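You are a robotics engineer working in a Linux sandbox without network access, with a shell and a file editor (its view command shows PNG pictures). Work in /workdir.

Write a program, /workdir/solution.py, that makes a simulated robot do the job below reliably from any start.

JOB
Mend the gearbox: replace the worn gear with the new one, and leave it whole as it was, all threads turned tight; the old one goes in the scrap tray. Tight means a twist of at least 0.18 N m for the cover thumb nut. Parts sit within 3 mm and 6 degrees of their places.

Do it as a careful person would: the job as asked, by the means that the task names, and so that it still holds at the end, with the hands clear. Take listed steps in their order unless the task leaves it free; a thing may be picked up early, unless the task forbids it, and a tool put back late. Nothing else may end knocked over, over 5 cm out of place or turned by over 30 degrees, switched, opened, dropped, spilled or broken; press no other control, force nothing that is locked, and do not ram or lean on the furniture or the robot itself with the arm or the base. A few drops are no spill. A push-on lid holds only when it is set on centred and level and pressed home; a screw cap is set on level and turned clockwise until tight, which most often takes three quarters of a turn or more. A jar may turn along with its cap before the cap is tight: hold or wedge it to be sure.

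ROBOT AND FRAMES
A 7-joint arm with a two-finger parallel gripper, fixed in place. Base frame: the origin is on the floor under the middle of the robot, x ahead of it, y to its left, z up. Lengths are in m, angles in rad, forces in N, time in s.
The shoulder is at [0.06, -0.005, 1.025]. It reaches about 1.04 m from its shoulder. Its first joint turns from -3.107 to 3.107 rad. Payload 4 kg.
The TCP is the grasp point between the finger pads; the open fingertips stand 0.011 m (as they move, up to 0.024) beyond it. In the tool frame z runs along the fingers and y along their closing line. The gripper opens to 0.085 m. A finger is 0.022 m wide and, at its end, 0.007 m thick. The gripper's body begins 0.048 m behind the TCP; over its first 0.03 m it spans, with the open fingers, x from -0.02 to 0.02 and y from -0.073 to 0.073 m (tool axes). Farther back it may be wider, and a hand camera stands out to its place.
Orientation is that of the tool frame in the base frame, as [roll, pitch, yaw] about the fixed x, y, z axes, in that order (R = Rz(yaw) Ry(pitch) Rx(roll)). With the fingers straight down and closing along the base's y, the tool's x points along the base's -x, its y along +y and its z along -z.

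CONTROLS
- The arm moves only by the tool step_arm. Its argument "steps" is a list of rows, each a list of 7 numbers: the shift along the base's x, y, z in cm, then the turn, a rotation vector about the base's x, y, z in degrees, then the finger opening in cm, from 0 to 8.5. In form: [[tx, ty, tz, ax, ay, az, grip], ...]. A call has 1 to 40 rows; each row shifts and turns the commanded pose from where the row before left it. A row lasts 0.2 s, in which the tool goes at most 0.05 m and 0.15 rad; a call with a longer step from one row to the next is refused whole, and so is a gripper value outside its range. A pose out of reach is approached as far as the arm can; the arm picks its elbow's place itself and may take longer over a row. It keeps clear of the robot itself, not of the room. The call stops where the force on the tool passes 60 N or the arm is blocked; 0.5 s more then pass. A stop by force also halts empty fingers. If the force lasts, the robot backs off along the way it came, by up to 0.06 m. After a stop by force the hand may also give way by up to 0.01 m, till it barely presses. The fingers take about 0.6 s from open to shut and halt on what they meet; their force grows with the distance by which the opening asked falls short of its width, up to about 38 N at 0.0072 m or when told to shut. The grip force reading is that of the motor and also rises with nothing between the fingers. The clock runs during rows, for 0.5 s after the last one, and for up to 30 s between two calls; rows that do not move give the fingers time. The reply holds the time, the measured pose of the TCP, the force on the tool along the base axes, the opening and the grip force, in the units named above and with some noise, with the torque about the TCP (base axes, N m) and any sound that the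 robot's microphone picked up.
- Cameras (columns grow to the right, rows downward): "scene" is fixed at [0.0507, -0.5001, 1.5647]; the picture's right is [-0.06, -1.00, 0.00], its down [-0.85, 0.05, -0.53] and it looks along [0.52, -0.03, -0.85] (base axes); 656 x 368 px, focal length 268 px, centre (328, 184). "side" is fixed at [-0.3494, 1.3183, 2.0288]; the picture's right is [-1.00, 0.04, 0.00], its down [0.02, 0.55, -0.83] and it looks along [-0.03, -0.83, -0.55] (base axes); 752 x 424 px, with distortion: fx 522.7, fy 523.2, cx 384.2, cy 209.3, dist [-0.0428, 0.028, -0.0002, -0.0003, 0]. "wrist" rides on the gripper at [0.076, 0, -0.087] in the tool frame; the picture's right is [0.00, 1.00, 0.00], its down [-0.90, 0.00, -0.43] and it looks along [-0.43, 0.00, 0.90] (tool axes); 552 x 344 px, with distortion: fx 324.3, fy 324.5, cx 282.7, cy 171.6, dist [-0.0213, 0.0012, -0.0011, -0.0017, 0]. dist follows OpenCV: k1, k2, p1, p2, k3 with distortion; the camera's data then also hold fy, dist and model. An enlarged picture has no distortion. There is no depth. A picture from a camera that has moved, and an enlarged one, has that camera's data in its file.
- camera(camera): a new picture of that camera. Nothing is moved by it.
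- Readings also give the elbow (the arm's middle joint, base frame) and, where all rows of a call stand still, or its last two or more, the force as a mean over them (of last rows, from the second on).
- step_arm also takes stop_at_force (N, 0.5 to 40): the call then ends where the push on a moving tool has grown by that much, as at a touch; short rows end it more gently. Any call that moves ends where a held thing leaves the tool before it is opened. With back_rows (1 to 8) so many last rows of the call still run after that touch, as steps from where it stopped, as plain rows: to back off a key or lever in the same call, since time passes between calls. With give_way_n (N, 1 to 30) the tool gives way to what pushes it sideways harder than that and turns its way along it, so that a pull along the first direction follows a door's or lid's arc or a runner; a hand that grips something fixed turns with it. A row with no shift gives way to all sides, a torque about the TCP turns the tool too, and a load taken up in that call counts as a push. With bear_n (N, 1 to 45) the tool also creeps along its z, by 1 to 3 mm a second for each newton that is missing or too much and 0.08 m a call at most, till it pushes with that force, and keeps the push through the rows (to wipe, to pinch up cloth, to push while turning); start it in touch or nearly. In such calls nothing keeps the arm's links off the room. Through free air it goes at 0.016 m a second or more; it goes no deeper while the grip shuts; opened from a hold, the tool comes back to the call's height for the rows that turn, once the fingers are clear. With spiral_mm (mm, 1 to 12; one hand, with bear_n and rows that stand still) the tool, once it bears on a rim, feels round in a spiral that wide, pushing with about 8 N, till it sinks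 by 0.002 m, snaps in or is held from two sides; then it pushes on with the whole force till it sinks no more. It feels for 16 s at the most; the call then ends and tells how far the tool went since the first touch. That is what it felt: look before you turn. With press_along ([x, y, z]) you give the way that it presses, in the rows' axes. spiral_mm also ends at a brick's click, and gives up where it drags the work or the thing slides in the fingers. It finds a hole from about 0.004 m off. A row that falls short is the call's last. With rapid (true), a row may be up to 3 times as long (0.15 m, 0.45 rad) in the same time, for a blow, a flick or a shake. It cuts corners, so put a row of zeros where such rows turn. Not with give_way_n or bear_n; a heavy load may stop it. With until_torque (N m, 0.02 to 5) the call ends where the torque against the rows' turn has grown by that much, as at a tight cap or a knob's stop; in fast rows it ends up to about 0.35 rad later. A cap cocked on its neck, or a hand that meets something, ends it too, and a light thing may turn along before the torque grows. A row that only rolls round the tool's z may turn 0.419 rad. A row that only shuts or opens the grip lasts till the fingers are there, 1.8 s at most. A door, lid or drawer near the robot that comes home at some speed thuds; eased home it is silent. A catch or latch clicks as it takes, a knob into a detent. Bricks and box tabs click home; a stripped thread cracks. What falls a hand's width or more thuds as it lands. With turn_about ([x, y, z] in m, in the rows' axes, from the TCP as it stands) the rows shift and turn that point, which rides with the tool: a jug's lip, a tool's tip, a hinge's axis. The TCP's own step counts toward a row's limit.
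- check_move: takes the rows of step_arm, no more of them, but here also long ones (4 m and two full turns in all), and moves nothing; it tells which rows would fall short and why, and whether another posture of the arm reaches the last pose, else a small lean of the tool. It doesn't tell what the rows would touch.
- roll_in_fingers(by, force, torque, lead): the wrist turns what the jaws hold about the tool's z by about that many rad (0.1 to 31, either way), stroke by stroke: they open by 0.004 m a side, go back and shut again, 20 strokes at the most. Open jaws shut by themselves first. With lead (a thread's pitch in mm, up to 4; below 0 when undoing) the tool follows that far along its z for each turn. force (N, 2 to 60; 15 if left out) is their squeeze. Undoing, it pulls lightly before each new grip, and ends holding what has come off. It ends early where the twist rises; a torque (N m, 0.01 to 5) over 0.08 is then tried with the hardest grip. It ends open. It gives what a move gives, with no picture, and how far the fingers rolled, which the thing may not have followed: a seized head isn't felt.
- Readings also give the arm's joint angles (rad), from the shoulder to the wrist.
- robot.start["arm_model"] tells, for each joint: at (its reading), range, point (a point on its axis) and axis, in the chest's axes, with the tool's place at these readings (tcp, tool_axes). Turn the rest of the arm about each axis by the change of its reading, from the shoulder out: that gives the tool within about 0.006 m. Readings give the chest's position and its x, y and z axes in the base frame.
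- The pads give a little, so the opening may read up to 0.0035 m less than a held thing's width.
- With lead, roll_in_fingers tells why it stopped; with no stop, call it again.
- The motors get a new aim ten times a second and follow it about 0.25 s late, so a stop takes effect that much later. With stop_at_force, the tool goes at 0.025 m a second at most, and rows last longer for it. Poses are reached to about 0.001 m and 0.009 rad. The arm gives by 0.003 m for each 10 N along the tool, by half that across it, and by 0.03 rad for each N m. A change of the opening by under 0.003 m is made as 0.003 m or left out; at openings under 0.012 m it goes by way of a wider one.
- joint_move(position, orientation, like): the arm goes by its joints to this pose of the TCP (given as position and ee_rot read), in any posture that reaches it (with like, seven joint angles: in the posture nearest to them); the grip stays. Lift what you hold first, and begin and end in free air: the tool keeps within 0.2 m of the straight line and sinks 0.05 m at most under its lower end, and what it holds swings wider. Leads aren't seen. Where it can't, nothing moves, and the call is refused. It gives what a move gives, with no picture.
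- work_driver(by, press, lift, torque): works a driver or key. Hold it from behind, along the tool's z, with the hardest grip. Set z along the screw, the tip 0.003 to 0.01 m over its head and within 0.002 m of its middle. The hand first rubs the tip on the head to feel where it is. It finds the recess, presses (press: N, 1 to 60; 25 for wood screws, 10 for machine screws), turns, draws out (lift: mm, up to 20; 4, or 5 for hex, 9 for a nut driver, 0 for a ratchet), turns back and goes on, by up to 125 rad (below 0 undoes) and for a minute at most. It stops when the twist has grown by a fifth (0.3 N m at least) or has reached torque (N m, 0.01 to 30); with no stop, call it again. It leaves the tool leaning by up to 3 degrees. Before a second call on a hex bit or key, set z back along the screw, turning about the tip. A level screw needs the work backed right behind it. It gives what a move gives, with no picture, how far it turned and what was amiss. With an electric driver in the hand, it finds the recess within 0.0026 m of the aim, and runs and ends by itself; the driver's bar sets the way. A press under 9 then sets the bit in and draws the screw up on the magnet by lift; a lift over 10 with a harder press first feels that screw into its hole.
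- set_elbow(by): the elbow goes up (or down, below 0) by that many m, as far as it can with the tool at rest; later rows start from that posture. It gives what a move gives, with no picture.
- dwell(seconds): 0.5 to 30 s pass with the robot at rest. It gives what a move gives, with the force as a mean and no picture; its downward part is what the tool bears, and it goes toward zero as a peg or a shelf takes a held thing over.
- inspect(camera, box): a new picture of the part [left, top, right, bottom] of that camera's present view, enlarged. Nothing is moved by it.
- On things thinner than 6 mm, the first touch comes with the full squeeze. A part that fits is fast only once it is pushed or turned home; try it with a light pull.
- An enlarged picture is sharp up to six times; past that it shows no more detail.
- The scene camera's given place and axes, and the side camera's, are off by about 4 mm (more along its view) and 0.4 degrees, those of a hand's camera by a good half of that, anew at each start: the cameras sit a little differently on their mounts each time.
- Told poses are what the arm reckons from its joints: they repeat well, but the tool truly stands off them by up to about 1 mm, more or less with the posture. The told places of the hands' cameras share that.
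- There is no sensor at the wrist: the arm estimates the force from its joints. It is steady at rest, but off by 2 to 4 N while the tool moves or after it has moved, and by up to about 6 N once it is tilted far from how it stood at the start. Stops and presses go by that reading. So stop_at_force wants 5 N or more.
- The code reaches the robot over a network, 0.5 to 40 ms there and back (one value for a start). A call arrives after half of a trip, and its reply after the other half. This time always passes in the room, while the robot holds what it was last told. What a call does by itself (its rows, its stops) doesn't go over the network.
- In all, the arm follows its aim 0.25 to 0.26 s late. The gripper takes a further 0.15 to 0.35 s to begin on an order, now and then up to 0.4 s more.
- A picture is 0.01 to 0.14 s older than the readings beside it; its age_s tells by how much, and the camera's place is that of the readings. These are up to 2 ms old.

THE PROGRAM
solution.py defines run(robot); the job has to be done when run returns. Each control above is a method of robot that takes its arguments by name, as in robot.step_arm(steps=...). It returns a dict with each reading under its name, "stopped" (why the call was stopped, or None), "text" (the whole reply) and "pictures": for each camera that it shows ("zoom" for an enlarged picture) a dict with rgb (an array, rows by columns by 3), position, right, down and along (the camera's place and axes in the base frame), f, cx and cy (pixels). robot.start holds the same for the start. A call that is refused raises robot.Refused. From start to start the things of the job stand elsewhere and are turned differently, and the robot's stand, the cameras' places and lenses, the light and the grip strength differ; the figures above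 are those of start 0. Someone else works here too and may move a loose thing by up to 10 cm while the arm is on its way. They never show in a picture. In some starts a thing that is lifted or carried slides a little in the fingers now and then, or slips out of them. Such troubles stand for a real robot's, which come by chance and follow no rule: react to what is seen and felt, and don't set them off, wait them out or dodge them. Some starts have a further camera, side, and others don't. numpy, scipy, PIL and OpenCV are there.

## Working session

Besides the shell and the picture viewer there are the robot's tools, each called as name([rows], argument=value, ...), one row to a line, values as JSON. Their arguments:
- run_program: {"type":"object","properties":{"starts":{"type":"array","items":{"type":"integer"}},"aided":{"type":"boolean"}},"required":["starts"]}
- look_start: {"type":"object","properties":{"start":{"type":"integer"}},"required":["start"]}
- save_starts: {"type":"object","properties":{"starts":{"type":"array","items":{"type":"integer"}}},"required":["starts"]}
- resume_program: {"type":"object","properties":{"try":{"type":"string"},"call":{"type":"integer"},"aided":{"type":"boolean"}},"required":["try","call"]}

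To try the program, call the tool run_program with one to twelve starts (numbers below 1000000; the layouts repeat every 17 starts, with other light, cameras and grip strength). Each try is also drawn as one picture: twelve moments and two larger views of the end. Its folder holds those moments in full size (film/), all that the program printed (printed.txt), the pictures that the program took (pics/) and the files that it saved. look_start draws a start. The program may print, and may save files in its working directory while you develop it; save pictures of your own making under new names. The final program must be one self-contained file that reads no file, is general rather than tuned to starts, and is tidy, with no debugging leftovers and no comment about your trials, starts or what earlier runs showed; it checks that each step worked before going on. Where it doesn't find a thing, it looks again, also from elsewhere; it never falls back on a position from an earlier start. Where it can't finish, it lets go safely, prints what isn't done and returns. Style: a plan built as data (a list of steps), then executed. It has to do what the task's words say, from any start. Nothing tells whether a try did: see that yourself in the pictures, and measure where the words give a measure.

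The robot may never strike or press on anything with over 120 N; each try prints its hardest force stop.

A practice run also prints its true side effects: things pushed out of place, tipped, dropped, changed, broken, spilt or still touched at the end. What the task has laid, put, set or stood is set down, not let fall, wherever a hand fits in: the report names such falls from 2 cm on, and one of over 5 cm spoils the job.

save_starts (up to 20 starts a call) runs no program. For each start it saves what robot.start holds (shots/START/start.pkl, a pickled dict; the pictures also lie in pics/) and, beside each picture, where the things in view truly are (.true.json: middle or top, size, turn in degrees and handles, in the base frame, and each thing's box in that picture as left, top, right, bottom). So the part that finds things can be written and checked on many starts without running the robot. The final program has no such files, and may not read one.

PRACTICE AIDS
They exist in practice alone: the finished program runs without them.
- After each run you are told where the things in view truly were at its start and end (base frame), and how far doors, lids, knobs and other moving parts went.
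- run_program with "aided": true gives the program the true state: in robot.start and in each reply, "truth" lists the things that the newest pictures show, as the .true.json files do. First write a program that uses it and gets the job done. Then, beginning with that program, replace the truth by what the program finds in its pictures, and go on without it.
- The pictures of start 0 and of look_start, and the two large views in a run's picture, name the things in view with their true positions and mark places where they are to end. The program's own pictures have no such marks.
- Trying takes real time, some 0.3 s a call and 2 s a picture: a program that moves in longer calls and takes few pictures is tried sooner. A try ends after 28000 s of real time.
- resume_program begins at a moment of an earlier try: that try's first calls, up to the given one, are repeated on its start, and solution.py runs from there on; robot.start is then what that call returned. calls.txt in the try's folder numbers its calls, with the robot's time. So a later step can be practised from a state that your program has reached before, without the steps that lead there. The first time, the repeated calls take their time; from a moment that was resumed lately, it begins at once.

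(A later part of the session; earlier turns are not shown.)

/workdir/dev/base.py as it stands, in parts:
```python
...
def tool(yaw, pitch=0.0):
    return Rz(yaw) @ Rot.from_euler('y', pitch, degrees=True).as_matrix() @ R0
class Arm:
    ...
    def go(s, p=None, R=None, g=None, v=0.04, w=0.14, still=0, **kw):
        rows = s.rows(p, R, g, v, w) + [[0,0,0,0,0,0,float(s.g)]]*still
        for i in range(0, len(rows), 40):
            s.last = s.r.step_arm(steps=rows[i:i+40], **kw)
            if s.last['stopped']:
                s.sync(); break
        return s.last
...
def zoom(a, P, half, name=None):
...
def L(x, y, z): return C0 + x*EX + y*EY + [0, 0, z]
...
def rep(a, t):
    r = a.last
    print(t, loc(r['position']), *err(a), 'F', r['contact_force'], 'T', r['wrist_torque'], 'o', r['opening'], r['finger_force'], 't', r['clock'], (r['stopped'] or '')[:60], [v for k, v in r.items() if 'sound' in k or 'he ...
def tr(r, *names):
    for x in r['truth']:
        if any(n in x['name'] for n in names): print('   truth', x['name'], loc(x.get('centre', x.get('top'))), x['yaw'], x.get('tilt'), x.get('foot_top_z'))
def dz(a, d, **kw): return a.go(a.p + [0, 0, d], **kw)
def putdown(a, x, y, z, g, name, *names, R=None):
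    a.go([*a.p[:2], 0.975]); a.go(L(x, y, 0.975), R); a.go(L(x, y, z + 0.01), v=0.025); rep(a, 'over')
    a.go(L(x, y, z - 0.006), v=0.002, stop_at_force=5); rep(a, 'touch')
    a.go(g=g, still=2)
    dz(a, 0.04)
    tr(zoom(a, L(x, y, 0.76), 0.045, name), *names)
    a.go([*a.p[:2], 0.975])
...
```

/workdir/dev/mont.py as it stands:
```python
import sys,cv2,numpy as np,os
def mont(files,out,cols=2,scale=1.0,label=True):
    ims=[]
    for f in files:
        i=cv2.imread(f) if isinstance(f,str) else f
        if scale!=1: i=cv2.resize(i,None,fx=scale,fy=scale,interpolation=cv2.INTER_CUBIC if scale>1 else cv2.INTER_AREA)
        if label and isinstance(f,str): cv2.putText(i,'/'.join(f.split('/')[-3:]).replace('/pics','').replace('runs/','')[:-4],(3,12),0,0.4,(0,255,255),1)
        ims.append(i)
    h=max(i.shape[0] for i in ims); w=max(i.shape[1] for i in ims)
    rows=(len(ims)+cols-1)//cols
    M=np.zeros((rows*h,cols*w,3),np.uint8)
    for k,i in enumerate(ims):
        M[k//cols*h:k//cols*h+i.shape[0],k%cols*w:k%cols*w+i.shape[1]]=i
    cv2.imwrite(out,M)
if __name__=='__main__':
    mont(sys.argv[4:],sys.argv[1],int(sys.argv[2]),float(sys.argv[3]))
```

```bash
cd /workdir; cat dev/base.py > solution.py; cat >> solution.py <<'EOF'
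def run(robot):
    a = Arm(robot); a.g = 0
    robot.camera(camera='wrist')
    a.go(L(0.1, -0.08, 0.975))
    putdown(a, 0.28, -0.08, 0.928 - 0.896 + 0.764, 2.6, 'cover_table', 'gear cover')
    a.go(L(0, 0, 0.975), tool(135))
    for yaw in (135, 225, 45, -20):
        a.go(R=tool(135)); a.go(R=tool(yaw)); zoom(a, L(0.01, 0, 0.89), 0.055, f'open_{yaw}')
    a.go(R=tool(135), g=3.0)
    px, py = 0.029, 0.034
    a.go(L(px, py, 0.965)); a.go(L(px, py, 0.92), v=0.01); zoom(a, L(px, py, 0.9), 0.04, 'pinion_before')
    a.go(g=0); rep(a, 'pinion')
    dz(a, 0.05, v=0.004); rep(a, 'lift')
    tr(zoom(a, a.p - [0, 0, 0.03], 0.045, 'pinion_hand'), 'pinion', 'green')
    putdown(a, -0.20, 0.06, 0.92 - 0.862 + 0.748, 3.0, 'pinion_table', 'pinion')
    a.go(L(0.0495, -0.0005, 0.965), g=3.2); a.go(L(0.0495, -0.0005, 0.906), v=0.01); zoom(a, L(0.05, 0, 0.88), 0.04, 'green_before')
    a.go(g=0); rep(a, 'green')
    dz(a, 0.05, v=0.004); rep(a, 'lift')
    tr(zoom(a, a.p - [0, 0, 0.03], 0.045, 'green_hand'), 'worn', 'green')
    putdown(a, 0.0, -0.155, 0.906 - 0.862 + 0.748, 3.2, 'green_table', 'green', R=tool(-20))
    a.go(L(0, 0, 0.965), tool(135), g=3.2); a.go(L(-0.0005, -0.0005, 0.897), v=0.01); zoom(a, L(0, 0, 0.87), 0.045, 'worn_before')
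    a.go(g=0); rep(a, 'worn')
    dz(a, 0.05, v=0.004); rep(a, 'lift')
    tr(zoom(a, a.p - [0, 0, 0.03], 0.045, 'worn_hand'), 'worn')
    putdown(a, -0.30, 0.04, 0.897 - 0.862 + 0.748, 3.2, 'worn_table', 'worn')
    a.go(L(0, 0, 0.975), tool(135), g=8.5)
    for yaw in (135, 225, 45, -20):
        a.go(R=tool(135)); a.go(R=tool(yaw)); zoom(a, L(0.0, 0, 0.88), 0.065, f'bare_{yaw}')
    a.go(R=tool(135)); a.go(L(-0.271, -0.08, 0.975)); a.go(L(-0.271, -0.08, 0.84))
    tr(zoom(a, L(-0.271, -0.08, 0.76), 0.045, 'new_tray'), 'new')
EOF
```

```text
(no output)
```

resume_program(try="013_start0", call=248, aided=true)

```text
start 0: the program ran to its end; ended at 480 s after 83 calls; force stops 0; side effects: none; picture: runs/014_start0/film.png
truly, at the start (base frame, m): ice cream churn middle [0.46, -0.477, 0.827], turned -135.0 degrees; new gear middle [0.595, -0.229, 0.764], turned -134.0 degrees; green double gear middle [0.424, -0.512, 0.877], turned -135.0 degrees; brass drive pinion middle [0.464, -0.522, 0.897], turned -135.0 degrees; clear gear cover middle [0.455, -0.476, 0.907], turned -135.0 degrees; orange spacer collar middle [0.464, -0.521, 0.907], turned -135.0 degrees; red churn crank middle [0.488, -0.497, 0.934], turned -135.0 degrees; cover thumb nut middle [0.495, -0.424, 0.909], turned -135.0 degrees; cover thumb nut middle [0.397, -0.462, 0.909], turned -135.0 degrees; black crank cap middle [0.464, -0.521, 0.933], turned -135.0 degrees; worn gear middle [0.46, -0.477, 0.874], turned -135.0 degrees; icream scrap top [0.199, -0.637, 0.752], turned -142.0 degrees; blue spares tray middle [0.602, -0.236, 0.756], turned -134.0 degrees
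truly, at the end (base frame, m): ice cream churn middle [0.46, -0.476, 0.827], turned -135.0 degrees; new gear middle [0.595, -0.229, 0.764], turned -134.0 degrees; green double gear middle [0.35, -0.367, 0.763], turned 71.0 degrees; brass drive pinion middle [0.635, -0.384, 0.783], turned -136.0 degrees; clear gear cover middle [0.199, -0.638, 0.775], turned -135.0 degrees; orange spacer collar middle [0.314, -0.566, 0.754], turned -131.0 degrees; red churn crank middle [0.555, -0.332, 0.769], turned -46.0 degrees; cover thumb nut middle [0.467, -0.287, 0.756], turned 94.0 degrees; cover thumb nut middle [0.29, -0.506, 0.756], turned 0.0 degrees; black crank cap middle [0.358, -0.608, 0.756], turned -134.0 degrees; worn gear middle [0.676, -0.31, 0.76], turned -134.0 degrees; icream scrap top [0.199, -0.637, 0.752], turned -142.0 degrees; blue spares tray middle [0.602, -0.236, 0.756], turned -134.0 degrees; churn leaflet middle [0.658, -0.674, 0.881], turned -135.0 degrees; near island-side chair middle [0.801, -0.351, 0.502], turned -45.0 degrees
 T [-0.21, 0.22, -0.07] o 0.0141 37.2 t 352.1 stopped in row 9: the force on the tool changed by as much a []
   truth clear gear cover [297.9 -70.7 775. ] -135.0 0 [0.764, 0.787]
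pinion [ 29.2  33.7 920.1] [-0.4 -0.   0.1] [-0.21  0.21 -0.05] F [1.1, 0.2, 2.3] T [-0.31, 0.12, -0.17] o 0.016 37.2 t 387.5  []
lift [ 29.2  34.3 969.7] [ 0.  -0.4 -0.3] [-0.29  0.13 -0.05] F [1.3, -0.6, 1.7] T [0.06, 0.19, -0.03] o 0.016 37.7 t 390.8  []
   truth green double gear [ 49.    0.1 877. ] -134.0 0 [0.862, 0.893]
   truth brass drive pinion [ 29.9  34.7 947. ] -136.0 0 [0.912, 0.981]
over [-188.9   57.   814.9] [-10.   -5.8  -1.1] [-0.49 -0.48  0.01] F [1.1, -0.8, 2.0] T [0.16, 0.34, -0.12] o 0.016 37.7 t 395.6  []
touch [-189.8   57.3  806. ] [0. 0. 0.] [0. 0. 0.] F [0.6, -1.5, 2.1] T [0.14, 0.2, 0.02] o 0.016 37.5 t 397.9 stopped in row 9: the force on the tool changed by as much a []
   truth brass drive pinion [-190.   58.  783.] -136.0 0 [0.748, 0.817]
green [ 48.9  -1.1 906.4] [-0.1  0.8  0.4] [-0.04 -0.04 -0.  ] F [3.2, 0.8, 3.2] T [-0.24, 0.58, -0.3] o 0.0179 37.7 t 408.5  []
lift [ 48.4  -1.  955.5] [ 0.4  1.1 -0.5] [-0.04 -0.04  0.06] F [0.8, -1.9, 1.4] T [0.32, 0.22, -0.27] o 0.0179 37.9 t 411.6  []
   truth green double gear [ 48.3  -0.7 927. ] -134.0 0 [0.911, 0.942]
   truth worn gear [ -1.2  -0.7 874. ] -135.0 0 [0.862, 0.886]
over [  -1.3 -155.9  801.6] [ 0.3  1.6 -0.4] [-0.22 -0.1   0.23] F [-1.5, -0.2, 4.0] T [0.02, -0.14, -0.24] o 0.0179 37.4 t 418.9  []
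touch [  -0.7 -155.7  792.6] [0. 0. 0.] [0. 0. 0.] F [0.1, -0.8, 4.2] T [0.15, 0.06, -0.34] o 0.0179 38.0 t 420.9 stopped in row 8: the force on the tool changed by as much a []
   truth green double gear [  -0.5 -155.5  763. ] 71.0 0 [0.748, 0.779]
worn [ -0.5  -0.5 897.1] [-0.   0.   0.1] [ 0.05 -0.22 -0.45] F [1.8, -0.2, 2.4] T [0.02, 0.31, -0.06] o 0.0198 38.3 t 434.1  []
lift [  0.3  -0.4 947.1] [-0.5 -0.6  0.1] [-0.04 -0.14 -0.45] F [2.3, 0.1, 0.7] T [0.21, 0.26, -0.12] o 0.0198 38.4 t 437.4  []
   truth worn gear [  0.2  -0.7 924. ] -134.0 0 [0.912, 0.936]
over [-271.3   34.7  793.2] [-24.  -16.5   0.2] [-0.37 -0.21 -0.05] F [2.0, -1.5, 2.9] T [0.2, 0.45, 0.01] o 0.0198 38.0 t 442.7  []
touch [-271.4   34.2  783.2] [0. 0. 0.] [0. 0. 0.] F [0.0, -0.5, 5.9] T [0.15, 0.15, -0.02] o 0.0198 37.3 t 444.7 stopped in row 7: the force on the tool changed by as much a []
   truth worn gear [-271.3   34.7  760. ] -134.0 0 [0.748, 0.772]
   truth new gear [-271.3  -79.8  764. ] -134.0 0 [0.752, 0.776]
```

```bash
cd /workdir; cut -c1-170 runs/014_start0/printed.txt | head -14; P=runs/014_start0; python3 dev/mont.py view/a.png 3 1 $P/open_135.png $P/open_45.png $P/pinion_before.png $P/pinion_hand.png $P/pinion_table.png $P/green_hand.png $P/green_table.png $P/worn_hand.png $P/new_tray.png $P/bare_135.png $P/bare_45.png $P/cover_table.png
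```

```text
over [280.9 -80.  806.6] [-0.7 -0.7  0.6] [-0.04 -0.04 -0.06] F [2.7, 0.7, 1.4] T [0.01, 0.47, -0.04] o 0.0141 38.6 t 349.7  []
touch [280.5 -79.8 795.7] [0. 0. 0.] [0. 0. 0.] F [1.2, 0.1, 1.6] T [-0.21, 0.22, -0.07] o 0.0141 37.2 t 352.1 stopped in row 9: the force on the tool changed by as much 
   truth clear gear cover [297.9 -70.7 775. ] -135.0 0 [0.764, 0.787]
pinion [ 29.2  33.7 920.1] [-0.4 -0.   0.1] [-0.21  0.21 -0.05] F [1.1, 0.2, 2.3] T [-0.31, 0.12, -0.17] o 0.016 37.2 t 387.5  []
lift [ 29.2  34.3 969.7] [ 0.  -0.4 -0.3] [-0.29  0.13 -0.05] F [1.3, -0.6, 1.7] T [0.06, 0.19, -0.03] o 0.016 37.7 t 390.8  []
   truth green double gear [ 49.    0.1 877. ] -134.0 0 [0.862, 0.893]
   truth brass drive pinion [ 29.9  34.7 947. ] -136.0 0 [0.912, 0.981]
over [-188.9   57.   814.9] [-10.   -5.8  -1.1] [-0.49 -0.48  0.01] F [1.1, -0.8, 2.0] T [0.16, 0.34, -0.12] o 0.016 37.7 t 395.6  []
touch [-189.8   57.3  806. ] [0. 0. 0.] [0. 0. 0.] F [0.6, -1.5, 2.1] T [0.14, 0.2, 0.02] o 0.016 37.5 t 397.9 stopped in row 9: the force on the tool changed by as much 
   truth brass drive pinion [-190.   58.  783.] -136.0 0 [0.748, 0.817]
green [ 48.9  -1.1 906.4] [-0.1  0.8  0.4] [-0.04 -0.04 -0.  ] F [3.2, 0.8, 3.2] T [-0.24, 0.58, -0.3] o 0.0179 37.7 t 408.5  []
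lift [ 48.4  -1.  955.5] [ 0.4  1.1 -0.5] [-0.04 -0.04  0.06] F [0.8, -1.9, 1.4] T [0.32, 0.22, -0.27] o 0.0179 37.9 t 411.6  []
   truth green double gear [ 48.3  -0.7 927. ] -134.0 0 [0.911, 0.942]
   truth worn gear [ -1.2  -0.7 874. ] -135.0 0 [0.862, 0.886]
```

View /workdir/view/a.png

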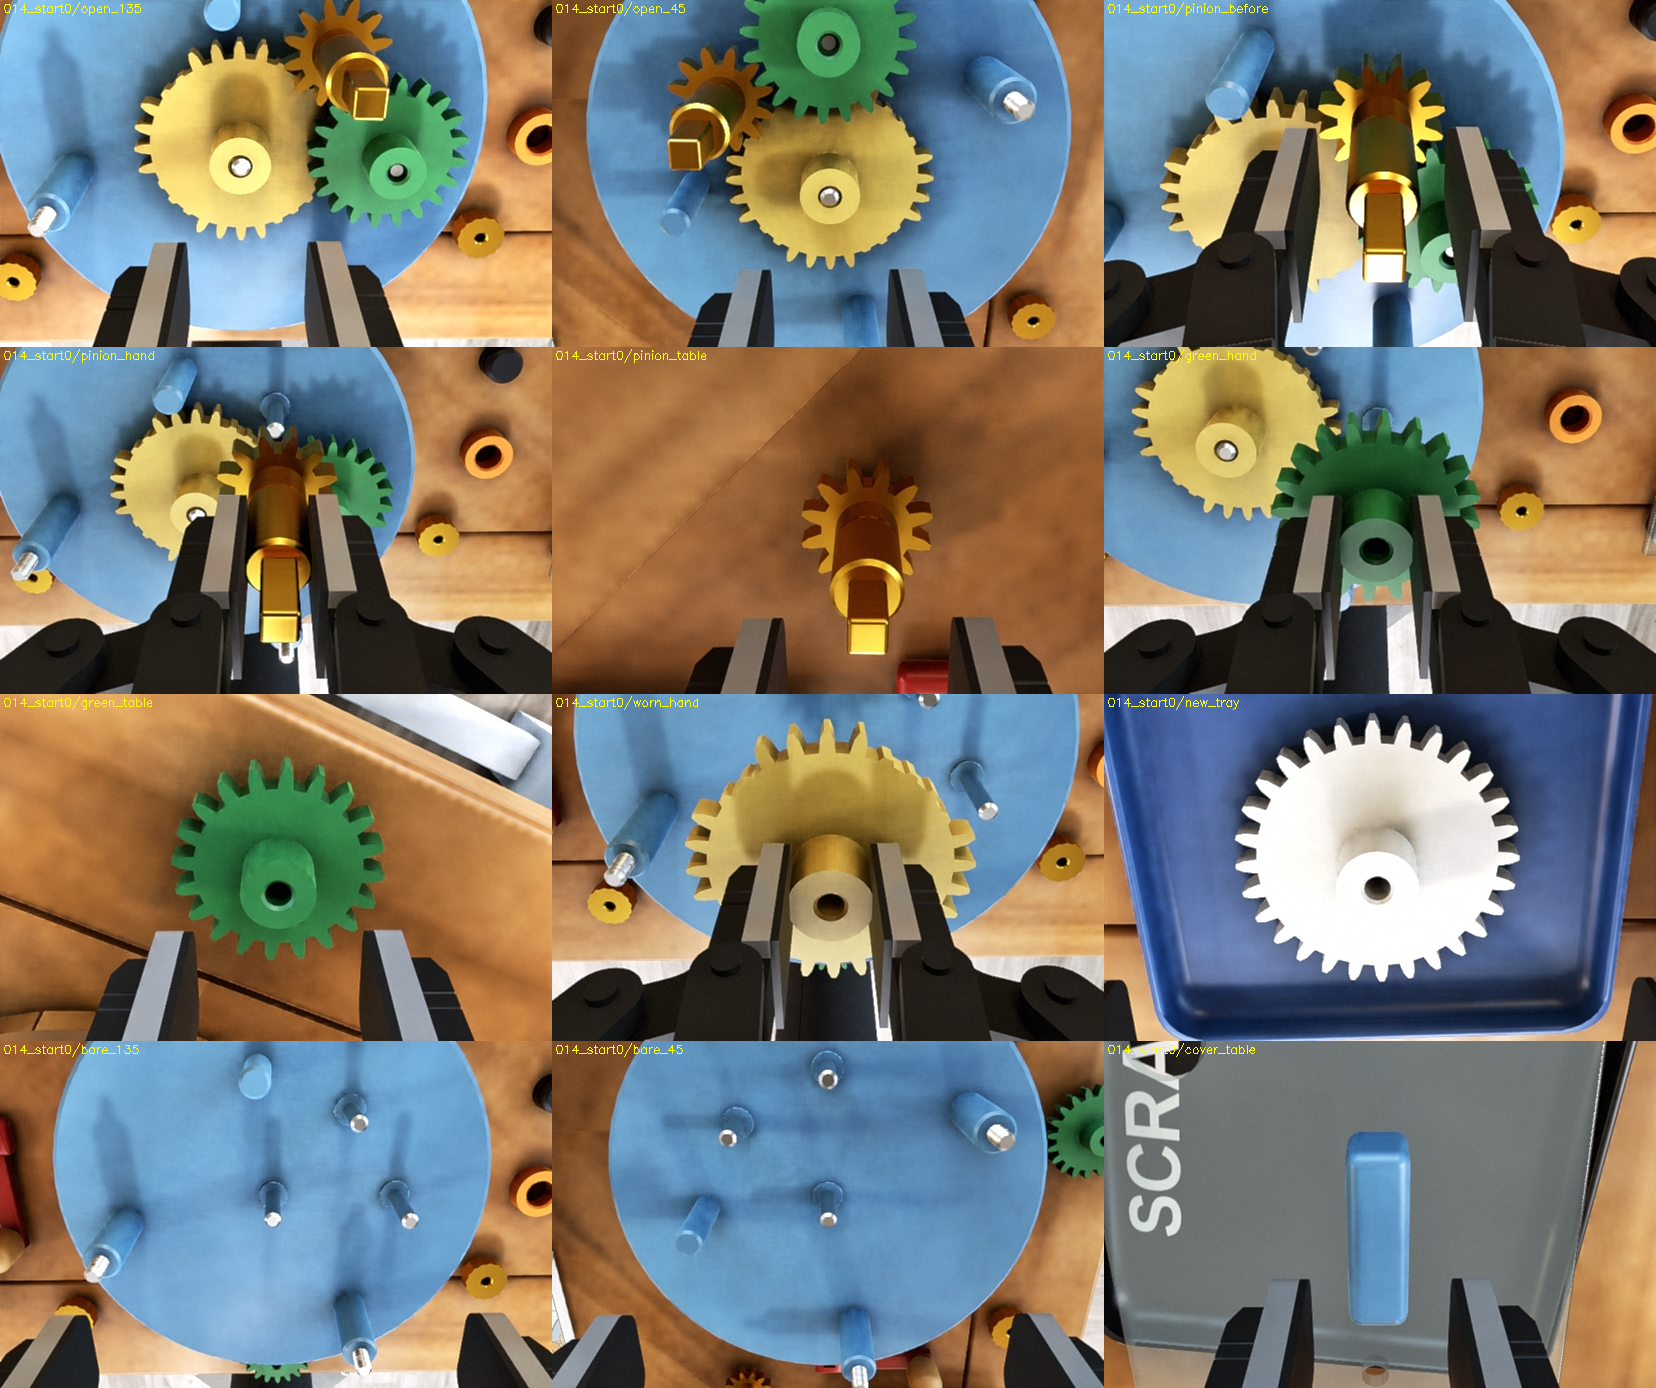

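```bash
cd /workdir; mkdir -p src; cat > src/a_head.py <<'EOF'
"""Mend the churn gearbox: strip it, swap the worn gear for the new one and build it up again.

Every part is found by fitting its shape to the edges in the hand camera's pictures.
Lengths are in mm and angles in degrees, except where the robot is called.
"""
import math
from dataclasses import dataclass, field

import cv2
import numpy as np
from scipy.spatial import ConvexHull
from scipy.spatial.transform import Rotation


class Trouble(Exception):
    """A step did not work out."""


# ---------------------------------------------------------------- poses (4 x 4 matrices)

UP = np.array([0.0, 0.0, 1.0])
inv = np.linalg.inv


def pose(at=(0, 0, 0), turn=(0, 0, 0)):
    """A pose from a position and a rotation vector."""
    T = np.eye(4)
    T[:3, :3] = Rotation.from_rotvec(np.array(turn, float), degrees=True).as_matrix()
    T[:3, 3] = at
    return T


def shift(x=0.0, y=0.0, z=0.0):
    return pose((x, y, z))


def spin(angle):
    return pose(turn=(0, 0, angle))


def upright(at, yaw):
    return pose(at, (0, 0, yaw))


def apply(T, points):
    return np.asarray(points, float) @ T[:3, :3].T + T[:3, 3]


def about(point, turn):
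    """The motion that turns space about a point."""
    return pose(point, turn) @ pose(-np.asarray(point, float))


def turn_of(T):
    return Rotation.from_matrix(T[:3, :3]).as_rotvec(degrees=True)


def bearing(vector):
    return math.degrees(math.atan2(vector[1], vector[0]))


def heading(angle):
    return np.array([math.cos(math.radians(angle)), math.sin(math.radians(angle)), 0.0])


def yaw_of(T):
    return bearing(T[:3, 0])


def tilt_of(T):
    return math.degrees(math.acos(np.clip(T[2, 2], -1, 1)))


def wrap(angle, period=360.0):
    return (angle + period / 2) % period - period / 2


def norm(vector):
    return float(np.linalg.norm(vector))


def grid(*axes):
    """Every combination of the given values, one per row."""
    return np.stack(np.meshgrid(*axes, indexing='ij'), -1).reshape(-1, len(axes))


EOF
cat > src/b_solids.py <<'EOF'
# ---------------------------------------------------------------- shapes

class Solid:
    """A convex piece of a part. Its outline and its rims (closed lines) show as edges."""

    def __init__(self, corners, rims=(), outline=True, clear=False):
        self.corners = np.asarray(corners, float)
        self.rims = [np.asarray(rim, float) for rim in rims]
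        self.outline, self.clear = outline, clear
        self.planes = np.unique(ConvexHull(self.corners).equations.round(5), axis=0)

    def hides(self, points, eye, margin):
        """Which points the solid, grown by the margin, hides from the eye."""
        outside = points @ self.planes[:, :3].T + self.planes[:, 3] - margin
        closing = (eye - points) @ self.planes[:, :3].T
        with np.errstate(divide='ignore', invalid='ignore'):
            crossing = -outside / closing
        enter = np.where(closing < 0, crossing, 0).max(1)
        leave = np.where(closing >= 0, crossing, 1).min(1)
        return np.maximum(enter, 0) < np.minimum(leave, 1)


def ring(radius, z, at=(0, 0), count=48):
    angle = np.arange(count) * 2 * np.pi / count
    return np.c_[at[0] + radius * np.cos(angle), at[1] + radius * np.sin(angle), np.full(count, z)]


def lathe(profile, rims=(), at=(0, 0), count=48, **options):
    """A round solid from (radius, height) pairs."""
    return Solid(np.vstack([ring(r, z, at, count) for r, z in profile]),
                 [ring(r, z, at, count) for r, z in rims], **options)


def block(low, high, rounding=0.0, rims=(), **options):
    """A box with rounded edges."""
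    corners = grid(*zip(np.add(low, rounding), np.subtract(high, rounding)))
    if rounding:
        ball = grid(*[(-1, -0.45, 0, 0.45, 1)] * 3)
        ball = ball[np.abs(ball).max(1) == 1]
        ball *= rounding / np.linalg.norm(ball, axis=1, keepdims=True)
        corners = (corners[:, None] + ball).reshape(-1, 3)
    return Solid(corners, rims, **options)


def rectangle(low, high, z):
    return [(low[0], low[1], z), (high[0], low[1], z), (high[0], high[1], z), (low[0], high[1], z)]


def wheel(teeth, flank, foot, top, phase=0.0):
    """A toothed wheel; flank lists (radius, share of the pitch from the tooth's middle) from tip to root."""
    tooth = [(r, -share) for r, share in flank[::-1]] + list(flank)
    rim = np.array([r * heading(phase + (k + share) * 360 / teeth) for k in range(teeth) for r, share in tooth])
    return Solid(np.vstack([rim + foot * UP, rim + top * UP]), [rim + top * UP], outline=False)


EOF
cat > src/d_vision.py <<'EOF'
# ---------------------------------------------------------------- fitting shapes to pictures

class View:
    """A picture with its camera's pose and lens."""

    def __init__(self, picture, camera):
        rgb = picture['rgb']
        self.camera, self.f = camera, float(picture['f'])
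        self.centre = np.array([picture['cx'], picture['cy']], float) - 0.5
        if np.any(picture.get('dist', 0)):
            lens = np.array([[self.f, 0, self.centre[0]], [0, picture.get('fy', self.f), self.centre[1]], [0, 0, 1]])
            even = lens.copy()
            even[1, 1] = self.f
            maps = cv2.initUndistortRectifyMap(lens, np.asarray(picture['dist'], float), None, even,
                                               rgb.shape[1::-1], cv2.CV_32FC1)
            rgb = cv2.remap(rgb, *maps, cv2.INTER_LINEAR, borderMode=cv2.BORDER_REPLICATE)
        self.rgb, self.size = rgb, np.array(rgb.shape[1::-1])
        self.tone = cv2.GaussianBlur(np.log(rgb.astype(np.float32) + 25), (0, 0), 0.9)
        self.hand = []

    def pixels(self, points):
        """Where points of the camera's own frame show."""
        return self.centre + self.f * points[..., :2] / np.maximum(points[..., 2:], 1.0)

    def project(self, points):
        return self.pixels(apply(inv(self.camera), points))

    def shows(self, pixels, border=3):
        return ((pixels >= border) & (pixels < self.size - 1 - border)).all(-1)

    def read(self, image, pixels):
        pixels = np.asarray(pixels, np.float32)
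        return cv2.remap(image, pixels[..., 0], pixels[..., 1], cv2.INTER_LINEAR, borderMode=cv2.BORDER_REPLICATE)

    def hidden(self, points, bodies, margin=0.8):
        """Which points of the base frame lie behind the hand or behind one of the (shape, pose) bodies."""
        hidden = np.zeros(len(points), bool)
        for shape, place in [*self.hand, *bodies]:
            back = inv(place)
            local, eye = apply(back, points), apply(back, self.camera[:3, 3])
            for solid in shape:
                if not solid.clear:
                    hidden |= solid.hides(local, eye, margin)
        return hidden


def trace(line, step):
    """Evenly spaced points along a closed line, with its direction at each."""
    sides = np.roll(line, -1, 0) - line
    lengths = np.linalg.norm(sides, axis=1)
    ends = np.cumsum(lengths)
    along = np.arange(step / 2, ends[-1], step)
    k = np.searchsorted(ends, along)
    directions = sides[k] / lengths[k, None]
    return line[k] + directions * (along - ends[k] + lengths[k])[:, None], directions


def edges(view, shape, place, others=(), spacing=4.0):
    """The points on a shape's edges that a view should show (in the shape's frame), and the edges' normals there."""
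    seen = inv(view.camera) @ place
    lines = [rim for solid in shape for rim in solid.rims]
    for solid in shape:
        if solid.outline:
            flat = view.pixels(apply(seen, solid.corners)).astype(np.float32)
            lines.append(solid.corners[cv2.convexHull(flat, returnPoints=False)[:, 0]])
    step = spacing * max(seen[2, 3], 50) / view.f
    points, directions = (np.vstack(column) for column in zip(*(trace(line, step) for line in lines)))
    keep = view.shows(view.pixels(apply(seen, points)))
    points, directions = points[keep], directions[keep]
    keep = ~view.hidden(apply(place, points), others)
    eye = inv(seen)[:3, 3]
    for solid in shape:
        if not solid.clear:
            keep &= ~solid.hides(points, eye, -0.15)
    points, directions = points[keep], directions[keep]
    along = view.pixels(apply(seen, points + 0.1 * directions)) - view.pixels(apply(seen, points))
    along /= np.linalg.norm(along, axis=1, keepdims=True) + 1e-9
    return points, along[:, ::-1] * (1, -1)


def nearest_edges(view, pixels, normals, reach):
    """For each pixel the distance along its normal to the likeliest edge, and that edge's strength (0 to 1)."""
    offsets = np.arange(-math.ceil(2 * reach) - 2, math.ceil(2 * reach) + 2.1, 0.5)
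    line = pixels[:, None] + offsets[:, None] * normals[:, None]
    aside = 1.2 * (normals[:, ::-1] * (1, -1))[:, None]
    tones = sum(view.read(view.tone, line + side * aside) for side in (-1, 0, 1)) / 3
    slope = np.linalg.norm(tones[:, 2:] - tones[:, :-2], axis=2)
    before, here, after = slope[:, :-2], slope[:, 1:-1], slope[:, 2:]
    offsets = offsets[2:-2] + 0.25 * np.clip((after - before) / (2 * here - before - after + 1e-9), -1, 1)
    strength = np.where((here >= before) & (here > after), here ** 2 / (here ** 2 + EDGE_CONTRAST ** 2), 0)
    best = (strength * np.exp(-0.5 * (offsets / reach) ** 2)).argmax(1)
    rows = np.arange(len(pixels))
    return offsets[rows, best], strength[rows, best]


EDGE_CONTRAST = 0.04


def refine(sightings, start, spread, reaches=(4, 3, 2, 1.5, 1, 1)):
    """Adjust the numbers x until the shapes lie on the edges.

    sightings(x) lists (view, shape, pose, bodies in the way); spread tells how far each number may be
    off its start. Gives x and the share of the shapes' edges that the pictures bear out.
    """
    x, start, spread = np.array(start, float), np.array(start, float), np.array(spread, float)
    match, samples = 0.0, []

    def pixels(x):
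        return np.vstack([view.project(apply(place, points))
                          for (view, _, place, _), (points, _) in zip(sightings(x), samples)])

    for turn, reach in enumerate(reaches):
        if turn % 3 == 0:
            samples = [edges(*sighting) for sighting in sightings(x)]
        normals = np.vstack([normals for _, normals in samples])
        if len(normals) < 12:
            return x, 0.0
        found = [nearest_edges(view, view.project(apply(place, points)), normals_here, reach)
                 for (view, _, place, _), (points, normals_here) in zip(sightings(x), samples) if len(points)]
        gap, strength = (np.concatenate(column) for column in zip(*found))
        now = pixels(x)
        slopes = np.stack([((pixels(x + 0.01 * unit) - now) * normals).sum(1) / 0.01 for unit in np.eye(len(x))], 1)
        change = np.zeros(len(x))
        for _ in range(4):
            weight = 0.2 * strength / (1 + ((gap - slopes @ change) / (0.6 * reach)) ** 2) ** 2
            change = np.linalg.solve(slopes.T @ (slopes * weight[:, None]) + np.diag(spread ** -2),
                                     slopes.T @ (weight * gap) + (start - x) / spread ** 2)
        x = x + change
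        match = float(np.mean(strength * np.exp(-0.5 * ((gap - slopes @ change) / 1.2) ** 2)))
    return x, match


EOF
cat > dev/lib.py <<'EOF'
import sys, json, glob, os
sys.path.insert(0, '/workdir/dev')
from mont import mont
def load_src(*names):
    g = {}
    exec(compile(''.join(open(f'/workdir/src/{n}.py').read() for n in names), 'src', 'exec'), g)
    return g
import numpy as np, cv2
np.set_printoptions(suppress=True, precision=2, linewidth=160)
def pic(path):
    d = json.load(open(path + '.json')); d['rgb'] = cv2.imread(path + '.png')[..., ::-1].copy(); return d
def told_cam(d):
    T = np.eye(4); T[:3, :3] = np.array([d['right'], d['down'], d['along']]).T
    u, _, vt = np.linalg.svd(T[:3, :3]); T[:3, :3] = u @ vt
    T[:3, 3] = np.array(d['position'])*1000; return T
def told_tool(d):
    T = np.eye(4); T[:3, :3] = d['rot']; T[:3, 3] = np.array(d['tcp'])*1000; return T
def overlay(G, view, items, k=2, crop=None):
    im = cv2.resize(view.rgb[..., ::-1], None, fx=k, fy=k, interpolation=cv2.INTER_CUBIC)
    for shape, place, others in items:
        pts, _ = G['edges'](view, shape, place, others, 3.0)
        for u in (view.project(G['apply'](place, pts)) + 0.5)*k - 0.5:
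            cv2.circle(im, (int(round(u[0]*4)), int(round(u[1]*4))), 3, (255, 0, 255), -1, cv2.LINE_AA, 2)
    return im
EOF
cat > dev/geo1.py <<'EOF'
from lib import *
G = load_src('a_head', 'b_solids', 'd_vision'); globals().update(G)
MOUNT = np.eye(4); MOUNT[:3,:3] = np.array([[0,1,0],[-0.9027,0,-0.4303],[-0.4303,0,0.9027]]).T; MOUNT[:3,3] = (75.7,0,-87)
P = dict(lidr=90, lidz=111.5, lidt=2, lidc=1, ax=-62, ay=-12, bx=34, by=-54, cx=0, cy=52, gx=50.2, gy=0, px=30, py=35, postr=6, postz=148, studz=158, pinz=139, pinr=3, bossr=6, bossz=114)
def churn(p):
    S = [lathe([(p['lidr'], p['lidz']-p['lidt']-2), (p['lidr'], p['lidz']-p['lidc']), (p['lidr']-p['lidc'], p['lidz'])], count=96)]
    for at in [(p['ax'],p['ay']), (p['bx'],p['by']), (p['cx'],p['cy'])]:
        S.append(lathe([(p['postr'], p['lidz']), (p['postr'], p['postz']-1), (p['postr']-1, p['postz'])], at=at, count=24))
    for at in [(p['ax'],p['ay']), (p['bx'],p['by'])]:
        S.append(lathe([(3, p['postz']), (3, p['studz']-1), (2, p['studz'])], at=at, count=24))
    for at in [(0,0), (p['gx'],p['gy']), (p['px'],p['py'])]:
        S.append(lathe([(p['pinr'], p['bossz']), (p['pinr'], p['pinz']-1), (p['pinr']-1, p['pinz'])], at=at, count=24))
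        S.append(lathe([(p['bossr'], p['lidz']), (p['bossr'], p['bossz'])], at=at, count=24))
    return S
if __name__ == '__main__':
    ds = [pic(f'runs/014_start0/bare_{y}') for y in (135, 225, 45, -20)]
    ims = []
    for d in ds:
        v = View(d, told_tool(d) @ MOUNT)
        S = churn(P); T0 = upright((459.6, -476.4, 748), -135)
        f = lambda x: [(v, S, T0 @ upright(x[:3], x[3]), [])]
        x, m = refine(f, [0,0,0,0], [3,3,3,1], (8,6,4,3,2,1.5,1,1)); print(x, m)
        ims.append(overlay(G, v, [(S, f(x)[0][2], [])], 1.6))
    mont(ims, 'view/a.png', 2)
EOF
python3 dev/geo1.py
```

```text
[-0.88  1.75  0.05 -0.14] 0.6675848460820767
[-2.24 -0.88 -0.04  0.57] 0.7364911001421423
[ 1.36  0.61  0.06 -0.01] 0.6703313887229708
[ 1.   -1.27 -0.13  0.3 ] 0.6969019894427229
```

View /workdir/view/a.png

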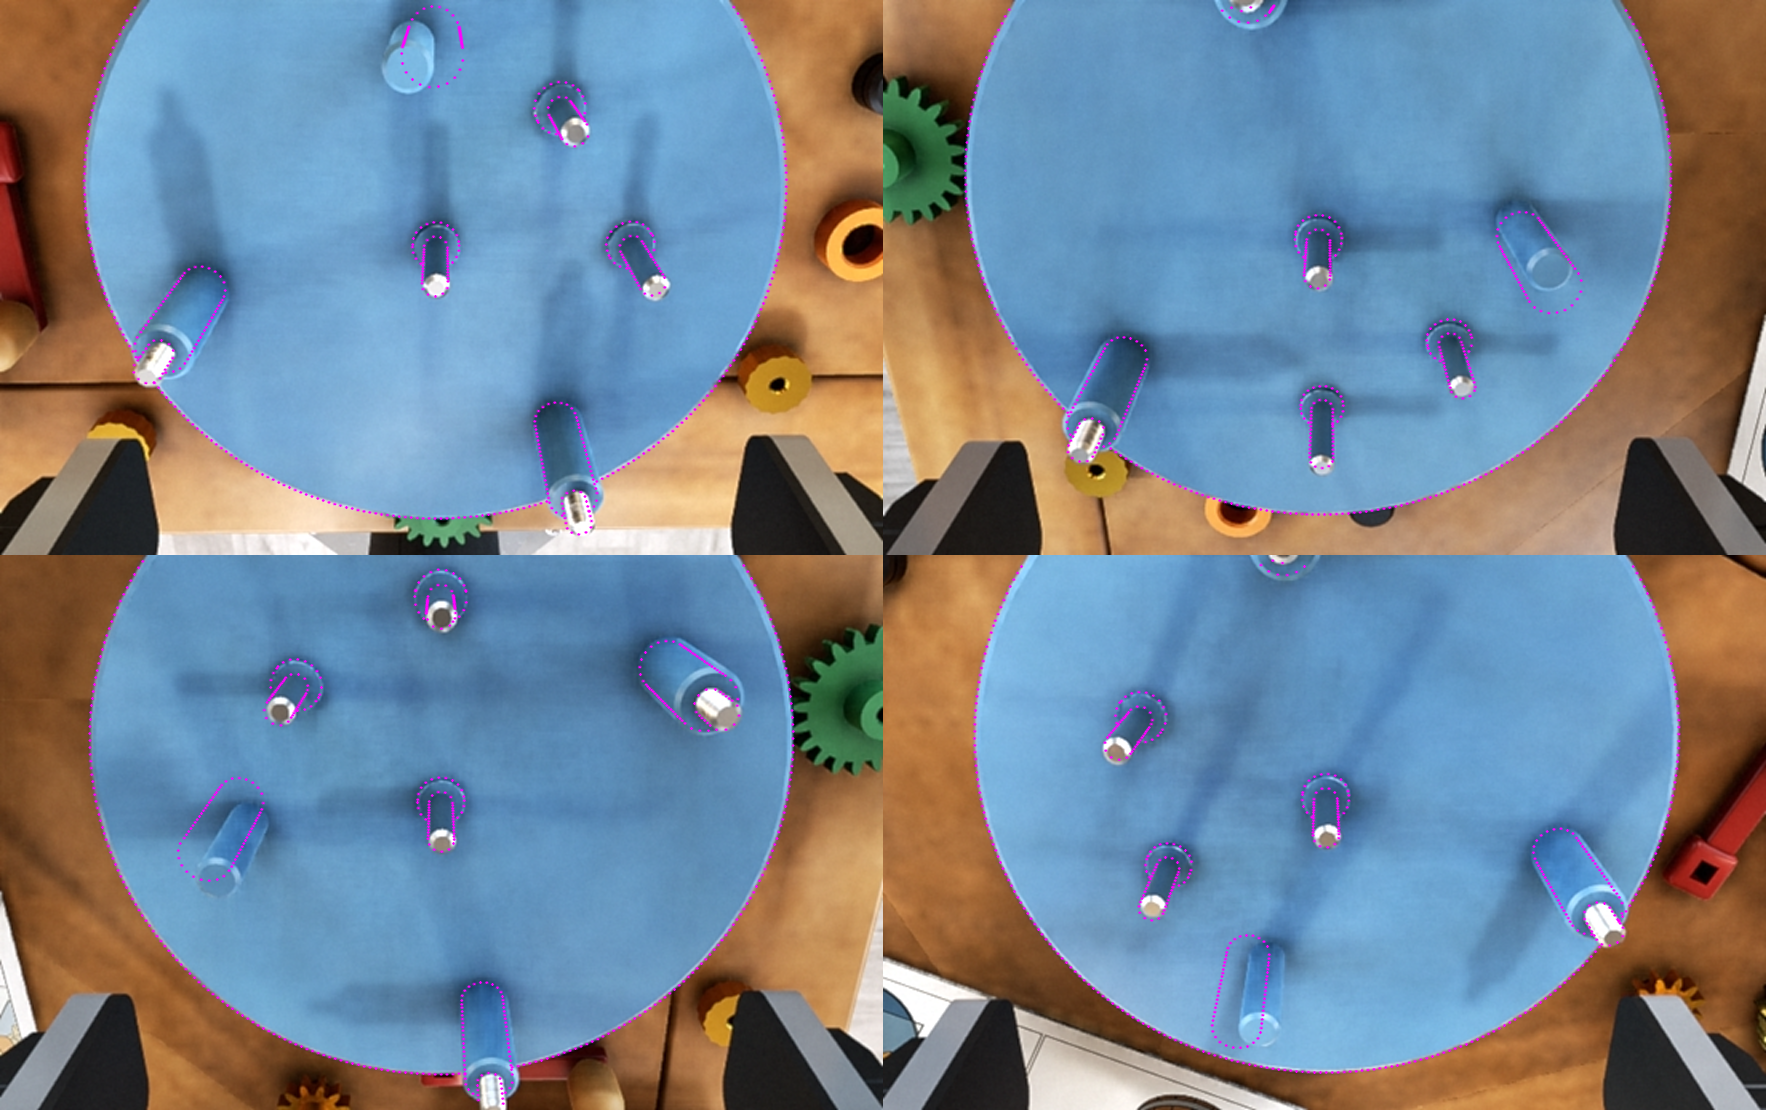

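```bash
cd /workdir; ls; ls dev src runs; cat src/a_head.py; cat src/b_solids.py
```

```text
dev
pics
runs
shots
solution.py
src
start0
view
dev:
base.py
geo1.py
lib.py
mont.py
topview.py

runs:
002_start0
003_start0
004_start0
005_start0
006_start0
007_start0
008_start0
009_start0
010_start0
011_start0
012_start0
013_start0
014_start0

src:
a_head.py
b_solids.py
d_vision.py
"""Mend the churn gearbox: strip it, swap the worn gear for the new one and build it up again.

Every part is found by fitting its shape to the edges in the hand camera's pictures.
Lengths are in mm and angles in degrees, except where the robot is called.
"""
import math
from dataclasses import dataclass, field

import cv2
import numpy as np
from scipy.spatial import ConvexHull
from scipy.spatial.transform import Rotation


class Trouble(Exception):
    """A step did not work out."""


# ---------------------------------------------------------------- poses (4 x 4 matrices)

UP = np.array([0.0, 0.0, 1.0])
inv = np.linalg.inv


def pose(at=(0, 0, 0), turn=(0, 0, 0)):
    """A pose from a position and a rotation vector."""
    T = np.eye(4)
    T[:3, :3] = Rotation.from_rotvec(np.array(turn, float), degrees=True).as_matrix()
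    T[:3, 3] = at
    return T


def shift(x=0.0, y=0.0, z=0.0):
    return pose((x, y, z))


def spin(angle):
    return pose(turn=(0, 0, angle))


def upright(at, yaw):
    return pose(at, (0, 0, yaw))


def apply(T, points):
    return np.asarray(points, float) @ T[:3, :3].T + T[:3, 3]


def about(point, turn):
    """The motion that turns space about a point."""
    return pose(point, turn) @ pose(-np.asarray(point, float))


def turn_of(T):
    return Rotation.from_matrix(T[:3, :3]).as_rotvec(degrees=True)


def bearing(vector):
    return math.degrees(math.atan2(vector[1], vector[0]))


def heading(angle):
    return np.array([math.cos(math.radians(angle)), math.sin(math.radians(angle)), 0.0])


def yaw_of(T):
    return bearing(T[:3, 0])


def tilt_of(T):
    return math.degrees(math.acos(np.clip(T[2, 2], -1, 1)))


def wrap(angle, period=360.0):
    return (angle + period / 2) % period - period / 2


def norm(vector):
    return float(np.linalg.norm(vector))


def grid(*axes):
    """Every combination of the given values, one per row."""
    return np.stack(np.meshgrid(*axes, indexing='ij'), -1).reshape(-1, len(axes))


# ---------------------------------------------------------------- shapes

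class Solid:
    """A convex piece of a part. Its outline and its rims (closed lines) show as edges."""

    def __init__(self, corners, rims=(), outline=True, clear=False):
        self.corners = np.asarray(corners, float)
        self.rims = [np.asarray(rim, float) for rim in rims]
        self.outline, self.clear = outline, clear
        self.planes = np.unique(ConvexHull(self.corners).equations.round(5), axis=0)

    def hides(self, points, eye, margin):
        """Which points the solid, grown by the margin, hides from the eye."""
        outside = points @ self.planes[:, :3].T + self.planes[:, 3] - margin
        closing = (eye - points) @ self.planes[:, :3].T
        with np.errstate(divide='ignore', invalid='ignore'):
            crossing = -outside / closing
        enter = np.where(closing < 0, crossing, 0).max(1)
        leave = np.where(closing >= 0, crossing, 1).min(1)
        return np.maximum(enter, 0) < np.minimum(leave, 1)


def ring(radius, z, at=(0, 0), count=48):
    angle = np.arange(count) * 2 * np.pi / count
    return np.c_[at[0] + radius * np.cos(angle), at[1] + radius * np.sin(angle), np.full(count, z)]


def lathe(profile, rims=(), at=(0, 0), count=48, **options):
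    """A round solid from (radius, height) pairs."""
    return Solid(np.vstack([ring(r, z, at, count) for r, z in profile]),
                 [ring(r, z, at, count) for r, z in rims], **options)


def block(low, high, rounding=0.0, rims=(), **options):
    """A box with rounded edges."""
    corners = grid(*zip(np.add(low, rounding), np.subtract(high, rounding)))
    if rounding:
        ball = grid(*[(-1, -0.45, 0, 0.45, 1)] * 3)
        ball = ball[np.abs(ball).max(1) == 1]
        ball *= rounding / np.linalg.norm(ball, axis=1, keepdims=True)
        corners = (corners[:, None] + ball).reshape(-1, 3)
    return Solid(corners, rims, **options)


def rectangle(low, high, z):
    return [(low[0], low[1], z), (high[0], low[1], z), (high[0], high[1], z), (low[0], high[1], z)]


def wheel(teeth, flank, foot, top, phase=0.0):
    """A toothed wheel; flank lists (radius, share of the pitch from the tooth's middle) from tip to root."""
    tooth = [(r, -share) for r, share in flank[::-1]] + list(flank)
    rim = np.array([r * heading(phase + (k + share) * 360 / teeth) for k in range(teeth) for r, share in tooth])
    return Solid(np.vstack([rim + foot * UP, rim + top * UP]), [rim + top * UP], outline=False)
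```

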